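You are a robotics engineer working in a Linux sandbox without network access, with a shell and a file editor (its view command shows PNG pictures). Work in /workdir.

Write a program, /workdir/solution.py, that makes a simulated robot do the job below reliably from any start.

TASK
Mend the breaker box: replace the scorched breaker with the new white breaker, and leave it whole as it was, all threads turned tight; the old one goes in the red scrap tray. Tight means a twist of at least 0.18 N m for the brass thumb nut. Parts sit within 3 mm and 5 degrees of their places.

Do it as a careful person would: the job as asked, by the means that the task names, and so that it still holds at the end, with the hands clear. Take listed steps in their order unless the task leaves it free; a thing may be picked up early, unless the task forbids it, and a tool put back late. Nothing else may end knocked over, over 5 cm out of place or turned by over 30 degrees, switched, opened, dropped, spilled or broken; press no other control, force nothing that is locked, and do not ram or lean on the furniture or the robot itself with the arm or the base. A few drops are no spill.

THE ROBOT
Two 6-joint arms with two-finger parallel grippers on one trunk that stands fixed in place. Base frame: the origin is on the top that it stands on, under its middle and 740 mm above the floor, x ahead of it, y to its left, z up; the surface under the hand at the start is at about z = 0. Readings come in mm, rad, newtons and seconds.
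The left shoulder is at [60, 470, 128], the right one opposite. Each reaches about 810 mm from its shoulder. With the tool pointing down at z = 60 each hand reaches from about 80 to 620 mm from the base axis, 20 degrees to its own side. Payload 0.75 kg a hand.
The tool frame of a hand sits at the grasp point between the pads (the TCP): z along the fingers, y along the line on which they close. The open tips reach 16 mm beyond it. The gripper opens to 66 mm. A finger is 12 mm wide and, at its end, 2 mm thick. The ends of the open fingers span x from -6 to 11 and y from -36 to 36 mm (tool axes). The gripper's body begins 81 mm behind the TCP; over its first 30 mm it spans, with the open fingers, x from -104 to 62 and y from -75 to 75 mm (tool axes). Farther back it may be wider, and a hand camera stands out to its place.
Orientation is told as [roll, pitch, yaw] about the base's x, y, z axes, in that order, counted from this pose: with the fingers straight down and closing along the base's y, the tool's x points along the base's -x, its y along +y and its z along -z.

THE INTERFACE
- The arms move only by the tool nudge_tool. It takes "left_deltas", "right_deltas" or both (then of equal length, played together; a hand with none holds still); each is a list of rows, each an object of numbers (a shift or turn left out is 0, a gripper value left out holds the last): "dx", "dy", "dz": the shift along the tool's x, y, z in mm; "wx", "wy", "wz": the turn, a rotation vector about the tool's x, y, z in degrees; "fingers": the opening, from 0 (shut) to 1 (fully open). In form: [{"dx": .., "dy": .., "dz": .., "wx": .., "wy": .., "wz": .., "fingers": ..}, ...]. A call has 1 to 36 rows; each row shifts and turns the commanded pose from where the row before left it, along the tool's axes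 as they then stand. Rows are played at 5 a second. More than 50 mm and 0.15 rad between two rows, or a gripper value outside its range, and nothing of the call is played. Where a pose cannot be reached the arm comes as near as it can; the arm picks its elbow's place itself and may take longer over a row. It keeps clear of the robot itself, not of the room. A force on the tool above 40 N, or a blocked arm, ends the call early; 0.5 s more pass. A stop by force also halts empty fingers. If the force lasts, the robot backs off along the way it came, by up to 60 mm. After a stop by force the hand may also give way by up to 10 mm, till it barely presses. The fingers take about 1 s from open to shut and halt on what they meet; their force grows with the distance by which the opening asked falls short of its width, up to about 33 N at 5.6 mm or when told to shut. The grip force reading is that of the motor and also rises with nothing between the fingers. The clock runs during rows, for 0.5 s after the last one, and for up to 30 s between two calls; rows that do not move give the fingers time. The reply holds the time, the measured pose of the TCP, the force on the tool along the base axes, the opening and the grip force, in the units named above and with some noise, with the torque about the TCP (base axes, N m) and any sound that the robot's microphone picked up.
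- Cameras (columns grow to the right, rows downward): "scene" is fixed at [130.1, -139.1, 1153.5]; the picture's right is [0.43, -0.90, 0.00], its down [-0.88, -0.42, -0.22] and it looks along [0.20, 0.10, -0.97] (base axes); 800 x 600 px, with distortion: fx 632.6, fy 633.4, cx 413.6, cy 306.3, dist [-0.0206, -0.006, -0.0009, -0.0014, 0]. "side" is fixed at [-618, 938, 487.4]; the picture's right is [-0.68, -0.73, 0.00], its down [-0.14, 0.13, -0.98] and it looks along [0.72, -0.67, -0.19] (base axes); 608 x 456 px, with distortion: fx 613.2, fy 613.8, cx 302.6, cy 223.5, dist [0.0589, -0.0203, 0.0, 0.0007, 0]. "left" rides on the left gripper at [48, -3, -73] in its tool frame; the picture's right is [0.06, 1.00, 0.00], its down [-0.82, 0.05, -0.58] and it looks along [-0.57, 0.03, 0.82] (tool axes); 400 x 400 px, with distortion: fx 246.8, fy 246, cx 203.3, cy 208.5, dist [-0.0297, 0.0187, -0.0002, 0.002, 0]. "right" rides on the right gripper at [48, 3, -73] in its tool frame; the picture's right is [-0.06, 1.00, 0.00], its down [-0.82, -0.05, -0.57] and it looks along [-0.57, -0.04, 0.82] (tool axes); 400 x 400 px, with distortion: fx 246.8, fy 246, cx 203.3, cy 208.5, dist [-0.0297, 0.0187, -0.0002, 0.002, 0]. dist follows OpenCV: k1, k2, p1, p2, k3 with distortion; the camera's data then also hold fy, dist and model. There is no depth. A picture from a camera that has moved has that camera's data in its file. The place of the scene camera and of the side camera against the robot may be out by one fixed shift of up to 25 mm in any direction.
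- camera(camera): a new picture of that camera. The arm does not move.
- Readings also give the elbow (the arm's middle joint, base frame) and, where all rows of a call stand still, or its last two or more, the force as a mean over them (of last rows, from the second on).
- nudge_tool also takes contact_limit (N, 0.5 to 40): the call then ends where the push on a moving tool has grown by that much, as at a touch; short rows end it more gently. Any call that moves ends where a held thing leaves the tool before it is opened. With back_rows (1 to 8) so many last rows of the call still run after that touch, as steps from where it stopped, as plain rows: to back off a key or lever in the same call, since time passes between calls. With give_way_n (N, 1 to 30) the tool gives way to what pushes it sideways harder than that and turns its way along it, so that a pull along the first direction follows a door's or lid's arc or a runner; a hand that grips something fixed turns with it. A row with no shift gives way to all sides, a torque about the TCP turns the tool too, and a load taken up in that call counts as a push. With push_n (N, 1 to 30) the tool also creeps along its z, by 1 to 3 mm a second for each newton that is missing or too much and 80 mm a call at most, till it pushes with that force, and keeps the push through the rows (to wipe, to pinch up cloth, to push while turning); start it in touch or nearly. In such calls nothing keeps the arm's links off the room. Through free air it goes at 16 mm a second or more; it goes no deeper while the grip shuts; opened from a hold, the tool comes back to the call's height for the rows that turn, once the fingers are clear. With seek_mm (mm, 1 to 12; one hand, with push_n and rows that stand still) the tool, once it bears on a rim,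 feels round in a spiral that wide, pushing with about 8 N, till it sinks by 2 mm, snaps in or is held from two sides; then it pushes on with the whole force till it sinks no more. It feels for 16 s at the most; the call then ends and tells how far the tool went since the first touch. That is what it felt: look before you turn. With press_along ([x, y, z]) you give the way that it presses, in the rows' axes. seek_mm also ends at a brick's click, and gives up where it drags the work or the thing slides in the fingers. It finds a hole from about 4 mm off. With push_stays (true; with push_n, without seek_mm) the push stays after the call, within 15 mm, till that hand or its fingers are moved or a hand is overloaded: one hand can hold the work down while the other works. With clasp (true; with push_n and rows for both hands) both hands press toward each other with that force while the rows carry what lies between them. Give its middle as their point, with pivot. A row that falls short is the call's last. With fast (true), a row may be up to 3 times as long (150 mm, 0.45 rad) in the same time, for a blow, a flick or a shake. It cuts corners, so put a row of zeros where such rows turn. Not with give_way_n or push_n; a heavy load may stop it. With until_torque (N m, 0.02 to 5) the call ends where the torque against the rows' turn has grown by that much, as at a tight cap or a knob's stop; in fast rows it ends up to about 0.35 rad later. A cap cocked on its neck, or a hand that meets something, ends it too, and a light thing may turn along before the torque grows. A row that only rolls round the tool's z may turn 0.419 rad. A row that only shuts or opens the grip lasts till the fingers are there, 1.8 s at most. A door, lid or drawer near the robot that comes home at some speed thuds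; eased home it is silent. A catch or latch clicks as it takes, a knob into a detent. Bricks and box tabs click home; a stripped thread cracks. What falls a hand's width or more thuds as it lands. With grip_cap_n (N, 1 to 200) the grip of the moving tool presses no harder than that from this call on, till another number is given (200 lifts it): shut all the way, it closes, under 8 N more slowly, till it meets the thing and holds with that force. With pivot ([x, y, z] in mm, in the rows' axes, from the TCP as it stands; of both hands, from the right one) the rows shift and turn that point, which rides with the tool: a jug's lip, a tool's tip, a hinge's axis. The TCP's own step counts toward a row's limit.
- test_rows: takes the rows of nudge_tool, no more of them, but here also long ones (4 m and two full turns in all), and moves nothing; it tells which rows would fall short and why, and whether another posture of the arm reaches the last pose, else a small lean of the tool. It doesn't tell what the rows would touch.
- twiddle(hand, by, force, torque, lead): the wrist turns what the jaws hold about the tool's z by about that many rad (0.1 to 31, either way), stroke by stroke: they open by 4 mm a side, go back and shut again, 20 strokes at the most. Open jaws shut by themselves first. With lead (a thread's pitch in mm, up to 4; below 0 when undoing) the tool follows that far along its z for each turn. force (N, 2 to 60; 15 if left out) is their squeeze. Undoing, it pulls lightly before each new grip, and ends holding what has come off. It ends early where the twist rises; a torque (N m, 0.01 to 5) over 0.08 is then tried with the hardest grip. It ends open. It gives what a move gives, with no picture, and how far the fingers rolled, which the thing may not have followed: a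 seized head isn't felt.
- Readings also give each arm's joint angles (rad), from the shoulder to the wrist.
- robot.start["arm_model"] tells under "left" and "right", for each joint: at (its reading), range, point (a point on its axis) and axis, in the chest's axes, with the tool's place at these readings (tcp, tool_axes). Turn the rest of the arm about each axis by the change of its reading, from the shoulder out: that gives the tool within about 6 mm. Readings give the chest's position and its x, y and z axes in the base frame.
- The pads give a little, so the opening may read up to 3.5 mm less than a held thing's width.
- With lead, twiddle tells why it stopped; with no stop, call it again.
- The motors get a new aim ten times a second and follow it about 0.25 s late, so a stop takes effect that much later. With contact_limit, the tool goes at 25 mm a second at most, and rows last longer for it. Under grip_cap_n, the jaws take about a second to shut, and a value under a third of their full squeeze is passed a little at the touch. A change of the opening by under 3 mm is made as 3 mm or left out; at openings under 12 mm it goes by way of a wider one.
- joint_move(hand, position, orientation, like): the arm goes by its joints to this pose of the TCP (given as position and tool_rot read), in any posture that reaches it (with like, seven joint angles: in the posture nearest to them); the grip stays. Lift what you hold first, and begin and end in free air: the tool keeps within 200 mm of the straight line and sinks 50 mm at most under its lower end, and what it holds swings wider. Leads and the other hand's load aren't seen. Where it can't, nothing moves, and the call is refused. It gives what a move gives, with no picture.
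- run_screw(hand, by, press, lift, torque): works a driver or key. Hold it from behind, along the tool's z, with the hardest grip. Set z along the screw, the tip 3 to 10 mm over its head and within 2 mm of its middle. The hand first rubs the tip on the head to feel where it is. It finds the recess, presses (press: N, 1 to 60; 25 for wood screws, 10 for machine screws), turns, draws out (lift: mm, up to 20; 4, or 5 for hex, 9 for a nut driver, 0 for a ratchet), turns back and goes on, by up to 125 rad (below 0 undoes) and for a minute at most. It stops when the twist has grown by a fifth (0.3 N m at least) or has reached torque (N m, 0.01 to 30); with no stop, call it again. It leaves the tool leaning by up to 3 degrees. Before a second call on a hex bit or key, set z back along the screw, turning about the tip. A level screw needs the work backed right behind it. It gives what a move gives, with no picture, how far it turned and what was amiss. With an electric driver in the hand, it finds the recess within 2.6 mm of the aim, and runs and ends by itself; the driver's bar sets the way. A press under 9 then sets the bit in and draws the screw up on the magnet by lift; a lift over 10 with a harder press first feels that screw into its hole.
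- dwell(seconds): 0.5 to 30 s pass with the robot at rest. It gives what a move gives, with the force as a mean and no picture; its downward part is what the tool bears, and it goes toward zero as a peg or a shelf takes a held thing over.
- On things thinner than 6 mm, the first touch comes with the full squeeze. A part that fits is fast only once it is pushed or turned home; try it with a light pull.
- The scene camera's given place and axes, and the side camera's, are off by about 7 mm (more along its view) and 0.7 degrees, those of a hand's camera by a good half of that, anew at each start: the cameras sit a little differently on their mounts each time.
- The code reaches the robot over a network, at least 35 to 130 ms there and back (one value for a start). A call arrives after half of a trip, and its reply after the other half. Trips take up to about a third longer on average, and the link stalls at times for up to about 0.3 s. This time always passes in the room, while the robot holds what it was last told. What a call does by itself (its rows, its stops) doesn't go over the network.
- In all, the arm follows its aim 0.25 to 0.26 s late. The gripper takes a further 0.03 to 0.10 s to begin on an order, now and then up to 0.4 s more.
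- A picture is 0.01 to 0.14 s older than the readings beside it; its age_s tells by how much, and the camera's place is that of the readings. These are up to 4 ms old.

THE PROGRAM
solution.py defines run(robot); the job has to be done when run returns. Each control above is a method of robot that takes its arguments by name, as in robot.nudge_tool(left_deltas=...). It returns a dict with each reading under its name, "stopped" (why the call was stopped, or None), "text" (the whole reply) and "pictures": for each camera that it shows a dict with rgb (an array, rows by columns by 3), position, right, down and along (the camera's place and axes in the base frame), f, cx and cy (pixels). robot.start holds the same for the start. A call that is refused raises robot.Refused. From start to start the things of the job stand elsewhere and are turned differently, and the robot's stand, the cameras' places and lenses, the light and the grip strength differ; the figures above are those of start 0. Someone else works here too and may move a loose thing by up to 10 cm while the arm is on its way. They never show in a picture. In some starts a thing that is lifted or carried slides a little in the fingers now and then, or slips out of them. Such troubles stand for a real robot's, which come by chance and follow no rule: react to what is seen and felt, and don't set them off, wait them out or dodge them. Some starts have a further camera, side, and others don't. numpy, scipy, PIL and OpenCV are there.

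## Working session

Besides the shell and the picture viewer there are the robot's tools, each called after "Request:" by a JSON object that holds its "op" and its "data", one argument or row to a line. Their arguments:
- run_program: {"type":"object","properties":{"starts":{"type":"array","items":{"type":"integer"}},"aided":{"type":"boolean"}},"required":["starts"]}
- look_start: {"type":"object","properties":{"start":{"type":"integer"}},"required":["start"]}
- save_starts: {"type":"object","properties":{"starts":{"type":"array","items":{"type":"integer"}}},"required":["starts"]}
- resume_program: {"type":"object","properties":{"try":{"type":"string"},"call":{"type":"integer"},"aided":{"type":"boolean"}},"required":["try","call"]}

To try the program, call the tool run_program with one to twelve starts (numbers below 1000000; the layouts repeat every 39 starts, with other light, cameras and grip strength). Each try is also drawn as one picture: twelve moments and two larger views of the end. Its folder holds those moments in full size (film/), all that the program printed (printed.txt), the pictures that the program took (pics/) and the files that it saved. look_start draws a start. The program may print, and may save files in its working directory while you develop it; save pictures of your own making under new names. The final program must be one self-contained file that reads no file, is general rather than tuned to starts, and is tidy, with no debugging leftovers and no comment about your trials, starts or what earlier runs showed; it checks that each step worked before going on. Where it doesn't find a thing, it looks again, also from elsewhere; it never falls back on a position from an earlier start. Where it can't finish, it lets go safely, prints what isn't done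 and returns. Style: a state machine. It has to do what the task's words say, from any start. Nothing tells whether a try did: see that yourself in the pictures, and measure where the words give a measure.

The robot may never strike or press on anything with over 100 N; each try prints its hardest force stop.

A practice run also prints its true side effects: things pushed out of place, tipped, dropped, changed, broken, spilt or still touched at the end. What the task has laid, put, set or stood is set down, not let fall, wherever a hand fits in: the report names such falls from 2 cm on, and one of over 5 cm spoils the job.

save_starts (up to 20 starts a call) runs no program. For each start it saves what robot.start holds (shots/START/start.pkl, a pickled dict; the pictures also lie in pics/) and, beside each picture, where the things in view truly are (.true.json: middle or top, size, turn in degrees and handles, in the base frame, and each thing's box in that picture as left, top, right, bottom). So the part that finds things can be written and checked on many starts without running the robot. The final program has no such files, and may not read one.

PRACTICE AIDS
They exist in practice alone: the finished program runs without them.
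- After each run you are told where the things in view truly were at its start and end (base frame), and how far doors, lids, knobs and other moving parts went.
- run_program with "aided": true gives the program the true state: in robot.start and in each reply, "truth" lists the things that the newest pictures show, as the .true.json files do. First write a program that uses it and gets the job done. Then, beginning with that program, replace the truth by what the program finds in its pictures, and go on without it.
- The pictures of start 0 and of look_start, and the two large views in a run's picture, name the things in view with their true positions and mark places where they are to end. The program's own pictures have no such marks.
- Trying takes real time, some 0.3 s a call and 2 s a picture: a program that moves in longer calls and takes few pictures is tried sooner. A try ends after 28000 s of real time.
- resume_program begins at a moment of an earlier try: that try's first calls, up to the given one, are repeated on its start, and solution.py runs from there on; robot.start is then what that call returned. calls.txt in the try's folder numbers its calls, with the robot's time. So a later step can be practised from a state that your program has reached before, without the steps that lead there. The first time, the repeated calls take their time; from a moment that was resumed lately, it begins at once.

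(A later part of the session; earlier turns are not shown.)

```bash
cd /workdir; cat dev/job.py
```

```text
# --------------------------------------------------------------------------
# The job.
# --------------------------------------------------------------------------
FULL_GRIP = 200.0
NUT_OPENING = 34.0
STROKE = 324.0                                         # degrees that the wrist turns a nut at a time
SEATED, TIGHT = 0.17, 0.33                             # N m at the wrist, its friction included
HAND_DOUBT = spread(3, 1.5)
GRASP_DOUBT, KNOCKED_DOUBT = spread((2, 0.7, 3), 1.5), spread((2, 0.7, 3), (2, 4, 1.5))
BUSBAR_LEANS = (-14, 14, -28, 28)
EDGE_GAP = 12.0                                        # the busbar is set on its pins and slid to lean on the board
MOST_MISSES, MOST_TROUBLES = 4, 24


class Job:
    """The state machine.  Each state is a method that does one step, checks it and returns the next state."""

    def __init__(self, robot):
        self.robot, self.bench = robot, Bench()
        self.hands = {side: Hand(robot, side) for side in ("left", "right")}
        self.hand, self.part = self.hands["right"], None       # the hand at work, and what it works on
        self.prepared = False
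        self.scene_fix = pose()                                # corrects the given place of the scene camera
        self.false_pops = 0                                    # heard, with no part found loose
        self.troubles = 0

    @property
    def slack_catches(self):
        """How many more catches were heard to open than should be open."""
        return sum(hand.pops - hand.snaps for hand in self.hands.values()) - self.false_pops - self.bench.open_catches()

    def step(self, state):
        try:
            return state()
        except (Trouble, self.robot.Refused) as trouble:
            print("Trouble: %s." % trouble)
            self.troubles += 1
            if state == self.give_up:
                return self.report
            return self.recover if self.troubles < MOST_TROUBLES else self.give_up

    # ---- states ----

    def choose(self):
        bench, hand = self.bench, self.hand
        if not self.prepared:
            return self.prepare
        if bench.box is None:
            return self.find_box
        if hand.load is not None:
            self.part = hand.load
            if self.part is bench.old and not bench.tray.lost:
                return self.scrap
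            fits = hand.grip.fitting and hand is self.own_hand(self.part) and self.part.misses < MOST_MISSES
            return self.insert if fits and self.part is bench.due() is not bench.old else self.park
        self.part = next((thing for thing in (*bench.parts, bench.tray) if thing.lost), None)
        if self.part is not None:
            return self.search
        self.part = next((part for part in bench.parts if part.astray), None)
        if self.part is not None:
            return self.take
        if self.slack_catches > 0 and bench.old.done:
            return self.fasten
        self.part = bench.due()
        if self.part is None:
            return self.finish
        if self.part.is_nut and self.part.seat is not None:
            if bench.old.seat is None:
                return self.screw_down
            if not self.part.loosened:
                return self.unscrew
        return self.take

    def prepare(self):
        """Learn where each camera sits on its hand."""
        for hand in self.hands.values():
            self.use(hand)
            side = np.sign(hand.arm.shoulder[1])
            for x, y, z in ((310, 440, 290), (330, 250, 220), (180, 220, 220)):
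                hand.travel(hand_pose(x, side * y, z, 0))
                if hand.find_camera():
                    break
            else:
                raise Trouble("the %s camera does not show its fingers" % hand.side)
        self.prepared = True
        return self.choose

    def find_box(self):
        """The hand's camera tells where the box is, the scene camera how it is turned."""
        bench, overview = self.bench, self.overview()
        seen = self.find(bench.case)
        rough = flat(*seen[:2, 3], 0, yaw_of(seen))
        guesses = [rough @ turned(z=yaw) for yaw in (-6, -3, 0, 3, 6)]
        above = align(overview, bench.case.solid, guesses, spread((25, 25, 15), (0.7, 0.7, 4)), 60, [(BOARD, rough)])
        level = flat(0, 0, 0, yaw_of(above.pose if merit(above) > 0.45 else rough))
        tcp = self.hand.pose[:3, 3]
        middle = tcp + apply(level, seen[:3, :3].T @ (seen[:3, 3] - tcp))
        bench.case.place = pose((*middle[:2], 0)) @ level
        self.hand.correct(bench.box @ inv(seen) @ self.hand.pose)
        if merit(above) > 0.45:
            self.scene_fix = bench.box @ inv(above.pose)
        return self.choose

    def search(self):
        self.bench.note(self.part, self.find(self.part))
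        return self.choose

    def unscrew(self):
        nut = self.part
        self.go_to_nut(nut)
        for _ in range(max(1, math.ceil((THREAD_LENGTH + 0.25 - nut.height) * 360 / STROKE))):
            self.stroke(nut, -STROKE, FULL_GRIP if nut.height < 0.8 else 22)
        self.leave_nut(nut)
        if nut.height < THREAD_LENGTH - 1.2:
            raise Trouble("the %s has not come up" % nut.name)
        nut.loosened = True
        return self.choose

    def take(self):
        bench, part = self.bench, self.part
        planned = bench.pose_of(part)
        hand, grip, opening = self.plan_grip(part)
        self.use(hand)
        hand.travel(backed(planned @ grip.pose, 60))
        hand.open(opening)
        for distance, height in ((60, 12), (26, 4), (0, 1.5)):
            goal = hand.reach(backed(bench.pose_of(part) @ grip.pose, distance))[0]
            hand.move(goal, step=6 + distance / 3)
            view = self.look(wide=distance == 60)
            if part.seat is None:
                self.spot(part, view, needed=distance > 0)
                if max(apart(planned, part.place)) > 20:
                    hand.move(backed(hand.pose, 60 - distance))
                    return self.choose
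            if distance < 60:
                hand.settle(hand.reach(backed(bench.pose_of(part) @ grip.pose, distance))[0], 0.8, height)
        hand.grip, hand.grasp = grip, inv(hand.pose) @ bench.pose_of(part)
        hand.upright = hand.grasp[:3, 2]
        hand.shut(FULL_GRIP)
        if not hand.holds():
            raise Trouble("the grip on the %s is not right" % part.name)
        return self.lift

    def lift(self):
        hand, part = self.hand, self.part
        start, seat, place = hand.pose, part.seat, part.place
        hand.load, part.seat, part.place, part.astray, part.misses = part, None, None, False, 0
        hand.move(hand.reach(raised(start, 20))[0], step=3, free=False)
        if hand.holds() and hand.pose[2, 3] < start[2, 3] + 5:
            hand.call(hand.relax_rows())
            hand.load, part.seat, part.place, part.loosened = None, seat, place, False
            raise Trouble("the %s does not come up" % part.name)
        if seat is not None:
            hand.move(raised(start, max(part.entry + 10, 40) - (seat[2, 3] - part.home[2, 3])), step=8)
        self.look()
        return self.choose

    def park(self):
        bench, hand, part = self.bench, self.hand, self.part
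        spot = self.plan_spot(part)
        hand.travel(spot @ inv(hand.grasp))
        self.look(wide=True)
        try:
            hand.move(hand.reach(raised(spot, 24) @ inv(hand.grasp))[0], step=10, contact_limit=20)
        except Trouble:
            if hand.holds():
                bench.strangers.append((part.solid, raised(spot, 40)))
            raise
        self.look()
        self.touch_down(spot)
        if part is bench.busbar and tilt_of(spot) < 25:
            hand.push(2, bench.box[:3, 0])
        self.let_go(part)
        self.confirm(part)
        return self.choose

    def scrap(self):
        bench, hand, part = self.bench, self.hand, self.part
        hand.travel(self.plan_spot(part) @ inv(hand.grasp) @ pose((35, 0, 0)))
        self.spot(bench.tray, self.look(wide=True))
        bench.note(bench.tray, bench.tray.place)
        spot = self.plan_spot(part)
        hand.move(hand.reach(raised(spot, 45) @ inv(hand.grasp))[0], step=15)
        self.look()
        self.touch_down(spot)
        self.let_go(part)
        self.check_tray()
        return self.choose

    def insert(self):
        hand, part = self.hand, self.part
        part.misses += 1
        if part.is_nut:
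            hand.grasp = hand.grasp @ turned(z=hand_yaw(inv(hand.grasp)) - part.yaw)
        hand.travel(self.over_home(part.entry + 18))
        self.look(wide=True)
        hand.move(self.over_home(part.entry + 20), step=10)
        for height, across in ((18, 1.2), (10, 0.8), (5, 0.5), (5, 0.5)):
            self.look(needed=True)
            hand.settle(self.over_home(part.entry + height), across, 2.0, across, hand.grasp[:3, 3])
        if not self.sink():
            hand.push(6, seek_mm=2)
            if not self.sink():
                hand.move(raised(hand.pose, part.entry + 12 - self.load_height()), step=6, free=False)
                raise Trouble("the %s does not go into its place" % part.name)
        return self.press_home

    def press_home(self):
        hand, part = self.hand, self.part
        caught = part.catch is not None and (self.press() or self.slack_catches < 0)
        if part.catch is None:
            hand.push(2 if part.is_nut else 4, rows=12)
        if not caught and not part.is_nut:
            self.look()
            if self.load_height() > 2.5:
                raise Trouble("the %s does not go home" % part.name)
        self.let_go(part)
        if caught or part.is_nut:
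            part.place, part.seat, part.done = None, raised(part.home, THREAD_LENGTH * part.is_nut), caught
            return self.choose
        self.confirm(part)
        if part.seat is None or part.height > 0.9:
            raise Trouble("the %s is not home" % part.name)
        part.seat, part.done = raised(part.seat, -part.height), True
        return self.choose

    def fasten(self):
        """A catch has opened that should be shut: see that the breakers are in line, and press each part that has one."""
        bench, covered = self.bench, self.bench.cover.seat is not None
        for part in (*bench.neighbours, bench.new, bench.busbar):
            if not part.done or covered and part is bench.busbar:
                continue
            self.use(self.own_hand(part))
            hand, goal = self.hand, bench.pose_of(part) @ hand_pose(*part.catch, 90) @ pose(-TIPS)
            hand.travel(backed(goal, 50))
            hand.open(FULL_OPENING)
            view = self.look(wide=True, needed=True)
            if not covered and part is not bench.busbar:
                part.place, part.seat = bench.pose_of(part), None
                self.spot(part, view)
                bench.note(part, part.place)
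                if part.seat is None:
                    return self.choose
            hand.open(0)
            hand.move(backed(goal, 12), step=8)
            self.look()
            hand.settle(backed(goal, 8), 1.0, 2.5, 1.5, TIPS)
            hand.push(2, rows=10)
            self.press()
            hand.move(backed(goal, 30), step=6)
            part.seat = part.home
            if self.slack_catches <= 0:
                return self.choose
        self.false_pops += self.slack_catches
        return self.choose

    def screw_down(self):
        """Whole strokes while the nut is well above the cover, then steps that feel for it."""
        nut = self.part
        self.go_to_nut(nut)
        for _ in range(12):
            if nut.height > 2.1:
                self.stroke(nut, STROKE, 22)
            else:
                self.grip_nut(nut, -STROKE / 2, 22)
                if self.turn_until(SEATED, [3, 3, 6] + [10] * 31, 1):
                    return self.tighten
            self.release_nut(nut)
        raise Trouble("the %s does not go down" % nut.name)

    def tighten(self):
        hand, nut = self.hand, self.part
        self.release_nut(nut)
        self.grip_nut(nut, -20, FULL_GRIP, pose((-2.5, 0, 2)))
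        tight = self.turn_until(TIGHT, [3] * 15, 2)
        hand.call(hand.relax_rows())
        self.leave_nut(nut)
        if not tight or nut.height > 1:
            raise Trouble("the %s is not tight" % nut.name)
        nut.done = True
        return self.choose

    def recover(self):
        """Let go of what is fast, note what was lost, and draw back."""
        hand = self.hand
        hand.call(hand.relax_rows() + [STILL] * 3)
        if hand.load is not None and not hand.holds():
            hand.load.lose(hand.pose @ hand.grasp)
            hand.load = None
        if hand.load is None:
            hand.open(hand.width + 10)
        if hand.pose[2, 3] < CRUISE + 20:
            way_out = backed(hand.pose, 30) if hand.load is None else raised(hand.pose, 30)
            hand.move(hand.reach(way_out, hand.angles)[0], step=6, free=False)
        return self.choose

    def give_up(self):
        """Set down what is held, at a parking place or else right below, and draw back."""
        hand = self.hand
        if hand.load is not None and hand.holds():
            self.part = hand.load
            try:
                self.park()
            except Trouble:
                for _ in range(3 * (hand.load is not None)):
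                    hand.push(3, rows=30)
        hand.open(hand.width + 10)
        self.rest()
        return self.report

    def finish(self):
        """See that the scorched breaker still lies in the tray, and clear the hands."""
        self.check_tray()
        self.rest()
        return self.report if self.bench.old.done else self.choose

    def report(self):
        left = [part.name for part in self.bench.parts if not part.done]
        print("Not done: the %s." % ", the ".join(left) if left else "The breaker box is mended.")
        return None

    # ---- looking ----

    def look(self, wide=False, needed=False):
        """A picture from the hand at work.  It corrects the lie of the load and, if it shows the box, the hand's pose."""
        bench, hand = self.bench, self.hand
        view = hand.look()
        if hand.load is not None:
            if not hand.holds():
                raise Trouble("the %s has slipped out" % hand.load.name)
            self.follow_load(view)
        if bench.box is not None:
            others = [(BOARD, bench.box), *bench.loose(), *hand.carried]
            found = track(view, bench.assembly(), bench.box, spread(10, 4) if wide else HAND_DOUBT, 45 if wide else 12,
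                          others, hand.pose, [(0, 0, yaw) for yaw in (-4, 0, 4)], enough=0.66)
            if found.share > 0.5 and found.count > (60 if needed else 140):
                hand.correct(bench.box @ inv(found.pose) @ hand.pose)
                view.camera = hand.pose @ hand.mount
            elif needed:
                raise Trouble("the box is not seen clearly")
        return view

    def follow_load(self, view):
        """Correct how the load lies in the hand.  It may slide down at any time, but it takes a knock to turn it."""
        hand, part, others = self.hand, self.hand.load, self.bench.scene()
        knocked, drops = part.misses > 1, (0, 5, 10, 15)
        T = hand.pose @ (hand.grasp if knocked else swung(hand.grasp, PADS, np.cross(hand.grasp[:3, 2], hand.upright)))
        if part is self.bench.busbar:
            found = track_lean(view, part.solid, T, 8, others, BUSBAR_LEANS if knocked else (), drops)
        else:
            turns = [(0, lean, 0) for lean in (range(-16, 17, 8) if knocked else (0,))]
            found = track(view, part.solid, T, KNOCKED_DOUBT if knocked else GRASP_DOUBT, 6, others,
                          hand.pose @ pose(PADS), turns, drops, enough=0.6)
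        if found.share > 0.4 and found.count > 30 - 10 * part.is_nut:
            hand.grasp = inv(hand.pose) @ found.pose

    def overview(self):
        """A picture from the scene camera, with the hands out of the way."""
        self.rest()
        view = View(self.robot.camera(camera="scene")["pictures"]["scene"])
        view.camera = self.scene_fix @ view.camera
        return view

    def likely_places(self, thing):
        """Where a thing was last seen, where the scene camera shows its colour, and then all over the table."""
        bench = self.bench
        if thing.last_seen is not None:
            yield apply(thing.last_seen, thing.middle)
        view, relief = self.overview(), bench.relief(without=thing)
        for pixel in bench.patches(view, thing, bench.scene(thing))[:4]:
            yield bench.support(view, pixel, thing.size[2] / 2, relief)
        yield from lattice((200, 400), (-330, -110, 110, 330), (0,))

    def find(self, thing):
        """The pose of a thing whose place is not known."""
        for point in self.likely_places(thing):
            self.use(self.nearest_hand(point))
            for nearer in (0, 1):
                self.hand.travel(self.viewpoint(point, 125 + thing.size.max() / 2 + 30 * (1 - nearer)))
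                self.hand.open(FULL_OPENING)
                found = self.bench.detect(self.look(wide=True), thing)
                if merit(found) < 0.4 + 0.07 * nearer:
                    break
                point = apply(found.pose, thing.middle)
            else:
                return found.pose
        raise Trouble("the %s was not found" % thing.name)

    def viewpoint(self, point, height):
        """A pose from which the hand at work sees a point of the table."""
        shoulder = self.hand.arm.shoulder
        heading = math.degrees(math.atan2(*(point - shoulder)[1::-1]))
        distance = np.clip(self.hand.distance(point) - 15, 330, 520)
        return flat(*shoulder[:2], 0, heading) @ hand_pose(distance, 0, height, 0)

    def spot(self, thing, view, needed=True):
        """Correct the place of a loose thing; it counts as lost if it is needed and not there."""
        others, reach = self.bench.scene(thing) + self.hand.carried, 25 if needed else 5
        if thing is self.bench.busbar:
            found = track_lean(view, thing.solid, thing.place, reach, others, BUSBAR_LEANS if thing.last_seen is not None else ())
        else:
            tilt = 1 if thing.is_nut or thing is self.bench.tray else 4
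            found = track(view, thing.solid, thing.place, spread((6, 6, 3), (tilt, tilt, 6)), reach, others,
                          turns=[(0, 0, yaw) for yaw in (-8, 0, 8)], enough=0.7)
        if found.share > 0.45 and found.count > 22:
            thing.place = found.pose
        elif needed:
            thing.lose(thing.place)
            raise Trouble("the %s is not where it was" % thing.name)

    def confirm(self, part):
        """See that a part stays as it was left."""
        self.spot(part, self.look())
        self.bench.note(part, part.place)

    def check_tray(self):
        bench = self.bench
        self.use(self.nearest_hand(bench.tray.place[:3, 3]))
        self.hand.travel(self.viewpoint(bench.tray.place[:3, 3], 190))
        self.hand.open(FULL_OPENING)
        view, bench.old.done = self.look(wide=True), False
        for thing in (bench.tray, bench.old):
            self.spot(thing, view)
            bench.note(thing, thing.place)

    def measure_nut(self, nut):
        """Correct how high a nut stands on its stud."""
        bench, view = self.bench, self.look(needed=True)
        found = track(view, NUT, bench.box @ nut.seat, spread((0.5, 0.5, 3), 0.3), 5, bench.scene(nut), enough=0.6)
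        if found.share < 0.4:
            nut.lose(bench.pose_of(nut))
            raise Trouble("the %s is not on its stud" % nut.name)
        nut.seat = raised(nut.home, (inv(bench.box @ nut.home) @ found.pose)[2, 3])

    # ---- planning ----

    def nearest_hand(self, point):
        return min(self.hands.values(), key=lambda hand: hand.distance(point))

    def own_hand(self, part):
        return self.nearest_hand((self.bench.box @ part.home)[:3, 3])

    def plan_grip(self, part):
        """The hand, the grip and the opening with which to take a part as it lies."""
        bench, place = self.bench, self.bench.pose_of(part)
        own, options = self.own_hand(part), []
        if part.seat is not None:
            grip = next(g for g in part.grips if g.lean == part.lean and abs(wrap(hand_yaw(g.pose) - part.yaw)) < 1)
            return own, grip, NUT_OPENING if part.is_nut else grip.width + 14
        close, wide = (bench.relief(margin, part) for margin in (2, 8))
        for grip, hand in itertools.product(part.grips, self.hands.values()):
            goal = place @ grip.pose
            if hand_tilt(goal) > 50 or abs(goal[2, 1]) > 0.4:
                continue
            cost = 0.3 * hand_tilt(goal) + 30 * (hand is not own)
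            cost += abs(grip.lean - part.lean) if grip.fitting else 40 + tilt_of(part.best_lying(inv(grip.pose)))
            cost += 0.03 * abs(wrap(hand_yaw(goal) - math.degrees(math.atan2(*(goal[:3, 3] - hand.arm.shoulder)[1::-1]))))
            for spare, relief, penalty in ((14, wide, 0), (14, close, 6), (7, close, 14)):
                points = hand_points(grip.width + spare)
                if min(relief.room(apply(backed(goal, back), points)) for back in (0, 15, 30, 45)) > 1:
                    options.append((cost + penalty, len(options), hand, grip, grip.width + spare))
                    break
        for _, _, hand, grip, opening in sorted(options):
            if hand.reaches(place @ grip.pose, most=6) and hand.reaches(backed(place @ grip.pose, 60), most=16):
                return hand, grip, opening
        part.lose(place)
        raise Trouble("the %s cannot be gripped as it lies" % part.name)

    def plan_spot(self, part):
        """The pose in which to set the load down: as upright as the grip allows, and clear of other things."""
        bench, hand = self.bench, self.hand
        lying, bare = part.best_lying(hand.grasp), bench.relief()
        to_tray = part is bench.old and not bench.tray.lost
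        near = bench.relief(2 if part is bench.busbar else 8)
        yaw = yaw_of(hand.pose @ hand.grasp @ inv(lying))
        if to_tray:
            turns = (yaw - yaw_of(bench.tray.place) + change for change in sorted(range(-180, 180, 30), key=abs))
            spots = (bench.tray.place @ flat(0, 0, TRAY_FLOOR, each) @ lying for each in turns)
        elif part is bench.busbar and tilt_of(lying) < 25:
            places = sorted(range(-350, 351, 10), key=lambda y: abs(y - part.parking[1]))
            spots = (bench.box @ pose((BOARD_FRONT - EDGE_GAP, y, 0)) @ turned(y=6) for y in places)
            spots = (spot for spot in spots if bare.is_level(apply(spot, part.shell - (14, 0, 0)), 10))
        else:
            spots = (flat(*point, yaw + change) @ lying for point, change in bench.free_spots(apply(bench.box, part.parking)))
            spots = (spot for spot in spots if bare.is_level(apply(spot, part.shell), 10))
        points = hand_points(hand.grip.width + 14)
        for spot in spots:
            goal = spot @ inv(hand.grasp)
            if ((to_tray or 270 < self.own_hand(part).distance(goal[:3, 3]) < 545)
                    and near.room(apply(goal, points)) > 0 and hand.reaches(goal) and hand.reaches(raised(goal, 60), 10)):
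                return spot
        raise Trouble("there is no room for the %s" % part.name)

    # ---- handling ----

    def use(self, hand):
        if hand is not self.hand:
            self.rest()
            self.hand = hand

    def rest(self):
        goal = hand_pose(310, math.copysign(440, self.hand.arm.shoulder[1]), 290, 0)
        if apart(self.hand.pose, goal)[0] > 40:
            self.hand.travel(goal, rest=1)

    def touch_down(self, spot):
        hand = self.hand
        hand.settle(raised(spot, 20) @ inv(hand.grasp), 1.5, 3.5, 1.5, hand.grasp[:3, 3])
        hand.move(raised(spot, 8) @ inv(hand.grasp), step=4, free=False)
        for _ in range(4):
            height = hand.pose[2, 3]
            hand.push(2, rows=10)
            if hand.pose[2, 3] > height - 13:
                return
        raise Trouble("the %s does not come to rest" % hand.load.name)

    def press(self):
        """Push harder and harder till a catch snaps, and ease off; tells whether one did."""
        hand, snaps = self.hand, self.hand.snaps
        for force in (10, 16, 23, 30):
            if hand.snaps == snaps:
                hand.push(force)
        hand.push(1)
        return hand.snaps > snaps

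    def let_go(self, part):
        """Open and draw back."""
        hand = self.hand
        if not hand.holds():
            raise Trouble("the %s has slipped out" % part.name)
        part.place, part.last_seen = hand.pose @ hand.grasp, None
        hand.call(hand.relax_rows())
        hand.open(NUT_OPENING if part.is_nut else hand.grip.width + 14)
        hand.move(hand.reach(backed(hand.pose, 30), hand.angles)[0], step=6, rest=1)

    def over_home(self, height):
        """The pose of the hand that holds its load so high over its home."""
        return raised(self.bench.box @ self.hand.load.home, height) @ inv(self.hand.grasp)

    def load_height(self):
        return (inv(self.bench.box @ self.hand.load.home) @ self.hand.pose @ self.hand.grasp)[2, 3]

    def sink(self):
        """Lower the load toward its home in short steps, keeping it in line; tells whether it got down."""
        hand, stalls, lead, looked = self.hand, 0, np.zeros(3), self.load_height()
        floor = 10 if hand.load.is_nut else 4
        while stalls < 4 and not (stalls and hand.force[2] > 8) and self.load_height() > floor + 1:
            if self.load_height() < looked - 28:
                self.look()
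                looked = self.load_height()
            height = self.load_height()
            off = hand.miss(self.over_home(height), hand.grasp[:3, 3])[:3]
            lead = np.clip(0.85 * lead + 0.7 * (off - np.clip(off, -0.9, 0.9)), -4, 4)
            hand.adjust(pose(lead) @ self.over_home(max(height - 4, floor - 1) - 2 * stalls), spread((0.5, 0.5, 1.2), 0.5),
                        hand.grasp[:3, 3], free=False)
            stalls = stalls + 1 if self.load_height() > height - 0.8 else 0
        return self.load_height() < floor + 2.5

    def over_nut(self, nut, height, yaw=None):
        """The pose of the hand on the axis of a nut; its roll stays as it is unless a yaw is given."""
        yaw = hand_yaw(inv(self.bench.box) @ self.hand.pose) if yaw is None else yaw
        return self.bench.pose_of(nut) @ hand_pose(0, 0, height, yaw)

    def go_to_nut(self, nut):
        self.use(self.own_hand(nut))
        hand = self.hand
        hand.travel(self.over_nut(nut, 80, nut.yaw), rest=1)
        hand.open(NUT_OPENING)
        self.look(wide=True, needed=True)
        hand.move(self.over_nut(nut, 46, nut.yaw), step=15)
        self.measure_nut(nut)
        hand.settle(self.over_nut(nut, 42), 0.8, 4)
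        hand.move(self.over_nut(nut, 22.5), step=5)

    def release_nut(self, nut):
        """Open, roll to where the camera faces the breakers, and measure the nut."""
        hand = self.hand
        hand.open(NUT_OPENING)
        facing = wrap(hand.wrist + hand_yaw(inv(self.bench.box) @ hand.pose) - nut.yaw)
        hand.call(hand.roll_rows(facing - hand.wrist))
        self.measure_nut(nut)

    def leave_nut(self, nut):
        hand = self.hand
        hand.open(NUT_OPENING)
        hand.move(backed(hand.pose, 24), step=6)
        hand.move(self.over_nut(nut, 46, nut.yaw), rest=1)
        self.measure_nut(nut)

    def grip_nut(self, nut, wrist, force, offset=pose()):
        """Roll the open hand round the nut to an angle of the wrist, and grip."""
        hand = self.hand
        if apart(hand.pose, self.over_nut(nut, 21.5))[0] > 9:
            raise Trouble("the hand has come off the %s" % nut.name)
        hand.call([hand.fingers_row(NUT_OPENING)] + hand.roll_rows(wrist - hand.wrist))
        hand.settle(self.over_nut(nut, 21.5) @ offset, 1.0, 1.5, 1.2)
        hand.shut(force)
        if abs(hand.width - 24.5) > 3:
            raise Trouble("the grip on the %s is not right" % nut.name)

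    def stroke(self, nut, degrees, force):
        """Grip a nut and turn it clockwise."""
        self.grip_nut(nut, -degrees / 2, force)
        self.hand.call(self.hand.roll_rows(degrees))
        nut.seat = raised(nut.home, np.clip(nut.height - degrees / 360, 0, THREAD_LENGTH))

    def turn_until(self, twist, steps, readings):
        """Turn the held nut by these steps, till the mean of the last readings reaches a twist; tells whether it did."""
        hand, felt = self.hand, [0.0] * readings
        for step in steps:
            hand.call(hand.roll_rows(step) + [STILL] * 2)
            felt.append(hand.twist)
            if np.mean(felt[-readings:]) > twist:
                return True
        return False


def run(robot):
    job = Job(robot)
    state = job.choose
    while state is not None:
        state = job.step(state)
```

```bash
cd /workdir; cat dev/head.py dev/geom.py; cat dev/hand.py
```

```text
"""Replace the scorched breaker in the breaker box.

The thumb nuts, the cover and the busbar come off and are parked, the scorched breaker goes into the scrap tray, and
the box is built up again round the new breaker.  The arms are soft, so every close move is corrected by the hand's
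camera, which fits edge models of the parts to its pictures.  The state machine is the class Job at the end.
"""
import collections
import functools
import itertools
import math

import cv2
import numpy as np
from scipy.optimize import least_squares
from scipy.spatial.transform import Rotation

# --------------------------------------------------------------------------
# Poses are 4 x 4 matrices in mm.  A twist is [shift, rotation vector].
# --------------------------------------------------------------------------
TOOL_DOWN = np.diag([-1.0, 1.0, -1.0])
inv = np.linalg.inv


def pose(place=(0, 0, 0), axes=None):
    T = np.eye(4)
    T[:3, 3] = place
    if axes is not None:
        T[:3, :3] = axes
    return T


def turn(vector):
    return Rotation.from_rotvec(vector).as_matrix()


def turn_vector(axes):
    return Rotation.from_matrix(axes).as_rotvec()


def turned(x=0.0, y=0.0, z=0.0):
    """A pure turn, by a rotation vector in degrees."""
    return pose(axes=turn(np.radians((x, y, z))))


def flat(x, y, z, yaw=0.0):
    """Pose of a level thing; yaw in degrees."""
    return pose((x, y, z)) @ turned(z=yaw)


def hand_pose(x, y, z, yaw):
    """Tool pose with the fingers down."""
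    return flat(x, y, z, yaw) @ pose(axes=TOOL_DOWN)


def apply(T, points):
    return np.asarray(points, float) @ T[:3, :3].T + T[:3, 3]


def from_twist(v):
    return pose(v[:3], turn(v[3:]))


def to_twist(T):
    return np.r_[T[:3, 3], turn_vector(T[:3, :3])]


def raised(T, height):
    return pose((0, 0, height)) @ T


def backed(T, distance):
    """A tool pose drawn back along its fingers."""
    return T @ pose((0, 0, -distance))


def swung(T, point, vector):
    """T turned about a point by a rotation vector, both in the frame that T is given in."""
    return pose(point, turn(vector)) @ pose(-np.asarray(point, float)) @ T


def yaw_of(T):
    return math.degrees(math.atan2(T[1, 0] - T[0, 1], T[0, 0] + T[1, 1]))


def hand_yaw(T):
    return yaw_of(T @ pose(axes=TOOL_DOWN))


def tilt_of(T):
    return math.degrees(math.acos(np.clip(T[2, 2], -1, 1)))


def hand_tilt(T):
    return 180 - tilt_of(T)


def apart(one, other):
    """Distance and angle in degrees between two poses."""
    twist = to_twist(inv(one) @ other)
    return np.linalg.norm(twist[:3]), math.degrees(np.linalg.norm(twist[3:]))


def wrap(degrees):
    return (degrees + 180) % 360 - 180


def spread(shift, angle):
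    """Standard deviations of a twist, from mm and degrees."""
    return np.r_[np.broadcast_to(shift, 3), np.radians(np.broadcast_to(angle, 3))]


def unit(vectors):
    return vectors / np.maximum(np.linalg.norm(vectors, axis=-1, keepdims=True), 1e-9)


def lattice(*ranges):
    return np.array(list(itertools.product(*ranges)), float)


# --------------------------------------------------------------------------
# Moving: a hand with soft joints whose readings are corrected by its camera.
# --------------------------------------------------------------------------
FULL_OPENING = 66.0
FINGER_EDGES = (((8.4, 1.9, 15.9), (13.4, 12.7, -8.8), 14),      # outline of one finger; y from its pad
                ((8.4, -0.1, 15.9), (-1.4, -0.1, 15.9), 6),
                ((-1.4, -0.1, 15.9), (-22.1, 5.7, -40.8), 22))
FINGER_HULL = np.array([(9.6, -1, 17), (-3, -1, 17), (-28, 6, -50), (-28, 60, -50), (19, 60, -50), (19, 28, -32)])
HAND_BODY = lattice(np.linspace(-104, 62, 12), np.linspace(-75, 75, 11), (-74, -111))    # with a margin
MOUNTS = {"left": pose((48, -3, -73), turn((-0.4902, -0.4611, 1.4598))),
          "right": pose((48, 3, -73), turn((-0.4691, -0.4983, 1.5745)))}
JOINTS = [0, 1, 3, 4, 5, 6]
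JOINT_PLAY = np.radians([0.15, 0.8, 0.55, 0.14, 0.3, 0.2])       # how far a joint trails its aim, at first guess
JOINT_JERK = np.radians([0.05, 0.14, 0.12, 0.07, 0.12, 0.14])    # scatter of a step that goes on the same way
JOINT_STILL = np.radians([0.015, 0.03, 0.03, 0.05, 0.04, 0.08])  # smaller steps are left out
JOINT_PACE = np.array([0.06, 0.06, 0.08, 0.12, 0.12, 0.13])      # rad a row through free air
ELBOW_ROOM = 30.0                                                # how far an elbow may stand out beyond its shoulder
CRUISE = 106.0                                                   # nothing on the table is this tall
SLIDE = 15.0                                                     # how far a load may slide down in the fingers
BLOCKED = 27.0                                                   # N, more than the joints' friction makes
STILL = {"dx": 0.0}


class Trouble(Exception):
    """A step did not work."""


def hand_points(opening):
    """Points on the fingers and the body of a hand, in its tool frame."""
    tip, root = lattice((-3, 3, 9), (0, 3), (16,)), lattice((-40, -8, 25), (0, 42), (-80,))
    finger = np.linspace(tip, root, 25).reshape(-1, 3) + (0, opening / 2, 0)
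    return np.vstack([finger, finger * (1, -1, 1), HAND_BODY])


class Kinematics:
    def __init__(self, start, side):
        model, chest = start["arm_model"][side], pose(start["chest position"], np.array(start["chest axes"]).T)
        self.at, self.range = np.array(model["at"])[JOINTS], np.array(model["range"])[JOINTS]
        self.points = apply(chest, model["point"])[JOINTS]
        self.axes = unit(np.array(model["axis"])[JOINTS] @ chest[:3, :3].T)
        self.tool = chest @ pose(model["tcp"], Rotation.from_matrix(np.array(model["tool_axes"]).T).as_matrix())
        self.shoulder = self.points[1]
        self.mirror = np.sign(self.axes[0, 2])                   # the sense of the first and the last joint

    def forward(self, angles):
        """The tool's pose, its slope by each joint, and the elbow's place."""
        T, axes, points = np.eye(4), [], []
        for axis, point, spin in zip(self.axes, self.points, turn(self.axes * (angles - self.at)[:, None])):
            axes.append(T[:3, :3] @ axis)
            points.append(apply(T, point))
            T = T @ pose(point - spin @ point, spin)
        T = T @ self.tool
        return T, np.hstack([np.cross(axes, T[:3, 3] - np.array(points)), axes]).T, points[2]

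    def inverse(self, goal, angles):
        """Joint angles near the given ones for a tool pose, or None."""
        for _ in range(40):
            T, slope, _ = self.forward(angles)
            miss = np.r_[goal[:3, 3] - T[:3, 3], turn_vector(goal[:3, :3] @ T[:3, :3].T)]
            if np.abs(miss / spread(0.01, 0.002)).max() < 1:
                return angles
            step = np.linalg.lstsq(slope, miss, rcond=None)[0]
            angles = angles + step * min(1.0, 0.35 / np.abs(step).max())
        return None

    def allows(self, angles, margin=0.03):
        return (angles is not None and (angles > self.range[:, 0] + margin).all() and (angles < self.range[:, 1] - margin).all()
                and abs(self.forward(angles)[2][1]) < abs(self.shoulder[1]) + ELBOW_ROOM)


class Hand:
    def __init__(self, robot, side):
        self.robot, self.side = robot, side
        self.arm = Kinematics(robot.start, side)
        self.mount = MOUNTS[side]
        self.shift, self.tilt = np.zeros(3), np.eye(3)       # true pose against the read one
        self.width_offset = 0.0
        self.sag, self.play = np.zeros(6), JOINT_PLAY.copy()  # aim less angle is the sag plus or less the play
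        self.lag_doubt = np.array([np.diag([play, 0.3 * play]) ** 2 for play in JOINT_PLAY])
        self.going = np.zeros(6)                             # the way each joint went last; 0 amid its play
        self.load, self.grip, self.grasp = None, None, None  # the part held, how, and its pose in the tool frame
        self.upright = None                                  # the z of that part in the tool frame as it was taken
        self.pops, self.snaps = 0, 0                         # catches heard to open and to shut
        self.read(robot.start)
        self.aim = self.angles.copy()

    def read(self, reply):
        self.reply = reply
        axes = Rotation.from_euler("xyz", reply[self.side + "_tool_rot"]).as_matrix() @ TOOL_DOWN
        self.reading = pose(reply[self.side + "_position"], axes)
        rounded = np.array(reply[self.side + "_joint angles"])[JOINTS]
        exact = self.arm.inverse(self.reading, rounded)
        self.angles = rounded if exact is None else exact
        self.width = reply[self.side + "_grip_width"] + self.width_offset
        self.force = np.array(reply[self.side + "_contact_force"])
        self.twist = reply[self.side + "_wrist_torque"][2]

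    @property
    def pose(self):
        return self.as_true(self.reading)

    @property
    def wrist(self):
        """The roll of the wrist in degrees, clockwise as seen from above."""
        return self.arm.mirror * math.degrees(self.angles[5])

    @property
    def carried(self):
        return [] if self.load is None else [(self.load.solid, self.pose @ self.grasp)]

    def holds(self):
        return abs(self.width + 1.5 - self.grip.width) < 4

    def as_true(self, T):
        return pose(T[:3, 3] + self.shift, self.tilt @ T[:3, :3])

    def as_read(self, T):
        return pose(T[:3, 3] - self.shift, self.tilt.T @ T[:3, :3])

    def correct(self, true_pose):
        self.shift = true_pose[:3, 3] - self.reading[:3, 3]
        self.tilt = turn(turn_vector(true_pose[:3, :3] @ self.reading[:3, :3].T))

    # ---- planning ----

    def distance(self, point):
        return np.linalg.norm((point - self.arm.shoulder)[:2])

    def posture(self, goal, near=None):
        """The joint angles with the elbow up that give a true pose, or None."""
        goal = self.as_read(goal)
        if near is None:
            heading = math.atan2(*(goal[:3, 3] - self.arm.shoulder)[1::-1])
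            roll = math.radians(wrap(math.degrees(heading) - hand_yaw(goal)))
            near = np.array([self.arm.mirror * heading, 0.3, 1.5, 0.0, 1.35, self.arm.mirror * roll])
        angles = self.arm.inverse(goal, near)
        return angles if self.arm.allows(angles) else None

    def reach(self, goal, near=None, most=30):
        """The goal with the fingers leant, from or toward the shoulder, as little as the arm asks, and its posture."""
        axis = np.cross(unit((goal[:3, 3] - self.arm.shoulder) * (1, 1, 0)), (0, 0, 1))
        for lean in np.radians(sorted(range(-most, most + 1, 2), key=abs)):
            leant = swung(goal, goal[:3, 3], lean * axis)
            angles = self.posture(leant, near)
            if angles is not None and angles[2] > 0.4:
                return leant, angles
        raise Trouble("the %s hand cannot reach %s" % (self.side, goal[:3, 3].round()))

    def reaches(self, goal, most=0):
        try:
            return self.reach(goal, most=most) is not None
        except Trouble:
            return False

    def way_to(self, goal, step, angle_step=5.5):
        """Joint angles along the straight way to a true pose, turning round the side that the wrist allows."""
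        goal, start = self.as_read(goal), self.reading
        spin = turn_vector(goal[:3, :3] @ start[:3, :3].T)
        line = goal[:3, 3] - start[:3, 3]
        size = np.linalg.norm(spin)
        for spin in (spin, spin * (1 - 2 * math.pi / size)) if size > 0.5 else (spin,):
            count = max(1, math.ceil(np.linalg.norm(line) / step), math.ceil(np.degrees(np.linalg.norm(spin)) / angle_step))
            way = [self.angles]
            for part in np.arange(1, count + 1) / count:
                way.append(self.arm.inverse(pose(start[:3, 3] + part * line, turn(part * spin) @ start[:3, :3]), way[-1]))
                if not self.arm.allows(way[-1]):
                    break
            else:
                return way[1:]
        return None

    # ---- moving ----

    def call(self, rows, **options):
        """Play rows; returns why they stopped early, or None."""
        self.read(self.robot.nudge_tool(**{self.side + "_deltas": rows}, **options))
        heard = self.reply.get("heard") or ""
        self.pops, self.snaps = self.pops + heard.count("pop"), self.snaps + heard.count("snap")
        stop = self.reply["stopped"] or next((key for key in self.reply if "out of reach" in key), None)
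        if stop:
            self.aim, self.going = self.slack(), np.zeros(6)
        return stop

    def slack(self):
        """The aim that leaves each joint amid its play."""
        return self.angles + self.sag

    def rows_to(self, aim):
        def rows_for(change):
            twist = to_twist(change)
            if np.linalg.norm(twist[:3]) > 48 or np.linalg.norm(twist[3:]) > 0.145:
                half = from_twist(twist / 2)
                return rows_for(half) + rows_for(inv(half) @ change)
            return [dict(zip(("dx", "dy", "dz", "wx", "wy", "wz"), np.r_[twist[:3], np.degrees(twist[3:])].tolist()))]

        before, self.aim = self.aim, aim
        return rows_for(inv(self.arm.forward(before)[0]) @ self.arm.forward(aim)[0])

    def follow(self, way, rest=0, free=True, **options):
        """Pass through joint angles, each joint's aim leading by its play."""
        if way is None:
            raise Trouble("the %s hand cannot reach its goal" % self.side)
        before, at, going, rows = self.angles, self.angles, np.zeros(6), []
        for angles in way:
            moving = np.abs(angles - at) > JOINT_STILL
            going, at = np.where(moving, np.sign(angles - at), going), np.where(moving, angles, at)
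            rows += self.rows_to(np.where(moving, angles + self.sag + going * self.play, self.aim))
        self.going = np.where(going == 0, self.going, going)
        rows += [STILL] * rest
        for first in range(0, len(rows), 36):
            stop = self.call(rows[first:first + 36], **options)
            if stop:
                raise Trouble("the %s hand was stopped: %s" % (self.side, stop))
        if free:
            self.learn_play(going, self.angles - before)

    def learn_play(self, going, gone):
        """A Kalman step on the sag and the play of each joint that was told to go."""
        self.lag_doubt[:, 0, 0] += ((0.1 + 2.5 * np.abs(gone).max()) * JOINT_PLAY) ** 2
        self.lag_doubt[:, 1, 1] += (0.04 * JOINT_PLAY) ** 2
        for j in np.flatnonzero(going):
            way, doubt = going[j], self.lag_doubt[j]
            surprise = self.aim[j] - self.angles[j] - self.sag[j] - way * self.play[j]
            if -0.003 < gone[j] * way < JOINT_STILL[j]:
                surprise = way * max(way * surprise + JOINT_JERK[j], 0.0)
            linked = doubt @ (1, way)
            gain = linked / (linked @ (1, way) + JOINT_JERK[j] ** 2)
            self.sag[j] += gain[0] * surprise
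            self.play[j] = np.clip(self.play[j] + gain[1] * surprise, 0.4 * JOINT_PLAY[j], 1.8 * JOINT_PLAY[j])
            doubt -= np.outer(gain, linked)

    def move(self, goal, step=30.0, **options):
        """Go straight to a true pose."""
        self.follow(self.way_to(goal, step), **options)

    def travel(self, goal, **options):
        """Rise, and go over all things on the table to a goal or to above it, all joints turning evenly."""
        points = hand_points(self.width)
        if self.load is not None:
            points = np.vstack([points, apply(self.grasp, self.load.shell) + (0, 0, SLIDE)])

        def lack(T):
            return max(0.0, CRUISE - apply(T, points)[:, 2].min())

        for tries in itertools.count():
            if lack(self.pose) < 5:
                break
            if tries > 3:
                raise Trouble("the %s hand does not rise" % self.side)
            heights = np.arange(lack(self.pose) + 2, 0, -20)[::-1]
            self.follow([self.reach(raised(self.pose, height), self.angles)[1] for height in heights])
        way, end = [], self.reach(raised(goal, lack(goal)))[1]
        for angles in np.linspace(self.angles, end, math.ceil(np.abs((end - self.angles) / JOINT_PACE).max()) + 2)[1:]:
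            T = self.as_true(self.arm.forward(angles)[0])
            way.append(self.reach(raised(T, lack(T)), angles)[1] if lack(T) > 2 else angles)
        self.follow(way, **options)

    def miss(self, goal, point=(0, 0, 0)):
        """The twist that would bring a point of the tool to where the goal has it."""
        now = self.pose
        return np.r_[apply(goal, point) - apply(now, point), turn_vector(goal[:3, :3] @ now[:3, :3].T)]

    def adjust(self, goal, limits, point=(0, 0, 0), **options):
        """One small move toward a goal, by those joints that bring more than they scatter."""
        slope = self.arm.forward(self.angles)[1]
        slope[:3] += np.cross(slope[3:].T, self.pose[:3, :3] @ point).T
        slope, miss = slope / limits[:, None], self.miss(goal, point) / limits

        def plan(used):
            step = np.linalg.lstsq(slope * used, miss, rcond=1e-7)[0] * used
            scatter = np.where(step * self.going > 0, JOINT_JERK, JOINT_JERK + 0.15 * JOINT_PLAY) * used
            return ((miss - slope @ step) ** 2).sum() + ((slope * scatter) ** 2).sum(), step

        step = min(map(plan, np.array(list(itertools.product((0, 1), repeat=6)))[1:]), key=lambda each: each[0])[1]
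        self.follow([self.angles + step * min(1.0, 0.12 / np.abs(step).max())], **options)

    def settle(self, goal, across=1.0, height=2.0, angle=0.8, point=(0, 0, 0)):
        """Adjust until the hand is within these limits of the goal; they widen if that takes long."""
        limits = spread((across, across, height), angle)
        for tries in range(16):
            miss = self.miss(goal, point) / limits
            if max(np.hypot(*miss[:2]), abs(miss[2]), np.linalg.norm(miss[3:])) <= 1 + 0.012 * tries ** 2:
                return
            if np.linalg.norm(self.force) > BLOCKED:
                break
            self.adjust(goal, limits, point)
        raise Trouble("the %s hand does not get to its goal" % self.side)

    def push(self, force, way=(0, 0, -1), rows=8, **options):
        """Creep along a way, in the base frame, till the hand pushes with this force; the aim then leads by 1 mm a newton."""
        if not self.call([STILL] * rows, push_n=force, press_along=(way @ self.pose[:3, :3]).tolist(), **options):
            aim, slack = self.arm.forward(self.aim)[0], self.arm.forward(self.slack())[0]
            crept = np.multiply(way, 3 + force - (aim - slack)[:3, 3] @ way)
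            self.aim, self.going = self.arm.inverse(pose(crept) @ aim, self.aim), np.zeros(6)

    def fingers_row(self, opening):
        return {"fingers": opening / FULL_OPENING}

    def roll_rows(self, degrees, step=23.5):
        """Rows that turn the wrist alone; above 0 is clockwise as seen from above."""
        count = max(1, math.ceil(abs(degrees) / step))
        self.aim[5] += self.arm.mirror * math.radians(degrees)
        self.going[5] = self.arm.mirror * np.sign(degrees)
        return [{"wz": degrees / count}] * count

    def relax_rows(self):
        """Rows that take the strain off the joints, so that a jolt moves none of them."""
        self.going = np.zeros(6)
        return self.rows_to(self.slack())

    def open(self, opening):
        self.load = None
        self.call([self.fingers_row(min(opening, FULL_OPENING)), STILL])

    def shut(self, force):
        self.call(self.relax_rows() + [self.fingers_row(0), STILL], grip_cap_n=force)

    # ---- its camera ----

    def look(self):
        view = View(self.robot.camera(camera=self.side)["pictures"][self.side], self.pose @ self.mount)
        finger = FINGER_HULL + (0, self.width / 2, 0)
        view.free[view.shadow([apply(self.pose, finger * (1, side, 1)) for side in (-1, 1)])] = 0
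        return view

    def find_camera(self):
        """Fit the camera's place on the hand to the outline of the fingers at three openings; tells whether it fits."""
        shots = []
        for opening in (18.0, 42.0, FULL_OPENING):
            self.open(opening)
            self.call([STILL])
            shots.append((View(self.robot.camera(camera=self.side)["pictures"][self.side]), self.width - self.width_offset))
        parts = [np.linspace(0.15, 0.9, count)[:, None] for *_, count in FINGER_EDGES]
        line = np.vstack([np.add(a, part * np.subtract(b, a)) for (a, b, _), part in zip(FINGER_EDGES, parts)])
        along = np.vstack([np.tile(unit(np.subtract(b, a)), (count, 1)) for a, b, count in FINGER_EDGES])

        def both(points, width=0.0):
            return np.vstack([(points + (0, width / 2, 0)) * (1, side, 1) for side in (-1, 1)])

        def outline(view, width, v):
            view.camera = pose(v[:3] + MOUNTS[self.side][:3, 3], turn(v[3:6]) @ MOUNTS[self.side][:3, :3])
            pixels, normals = view.normals(both(line, width + v[6]), both(along))
            inside = view.project(both(np.tile((-3.0, 10.0, -10.0), (len(line), 1)), width))
            return pixels, normals * np.sign(((pixels - inside) * normals).sum(1, keepdims=True))

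        def misses(v):
            return np.concatenate([((outline(*shot, v)[0] - found) * normals).sum(1)
                                   for shot, (found, normals) in zip(shots, edges)])

        doubt, v = np.r_[spread(4.0, 0.25), 0.4], np.zeros(7)
        grid = np.stack(np.meshgrid(*[np.arange(-15, 15.1, 1.5)] * 3), -1).reshape(-1, 1, 3)
        score = 0.0
        for view, width in shots:
            normals = outline(view, width, v)[1]
            pixels = view.project((both(line, width) - grid).reshape(-1, 3)).reshape(len(grid), -1, 2)
            rise = view.colours_at(pixels + 4 * normals).max(2) - view.colours_at(pixels - 4 * normals).max(2)
            score = score + np.clip(rise, -20, 60).sum(1)
        v[:3] = grid[score.argmax(), 0]
        for reach in (7, 4, 2):
            edges = []
            for view, width in shots:
                pixels, normals = outline(view, width, v)
                offsets, steps = view.steps(pixels, normals, reach)[:2]
                rise = np.maximum(steps.mean(2), 0)
                weight = rise ** 4 * (np.abs(offsets - offsets[rise.argmax(1), None]) < 2.1) + 1e-9
                edges.append((pixels + normals * ((weight @ offsets) / weight.sum(1))[:, None], normals))
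            v = least_squares(lambda v: np.r_[np.arcsinh(misses(v) / 0.4), 0.5 * v / doubt], v, x_scale=doubt).x
        if (np.abs(misses(v)) < 0.7).mean() < 0.7:
            return False
        outline(*shots[0], v)
        self.mount, self.width_offset = shots[0][0].camera, v[6]
        return True
```

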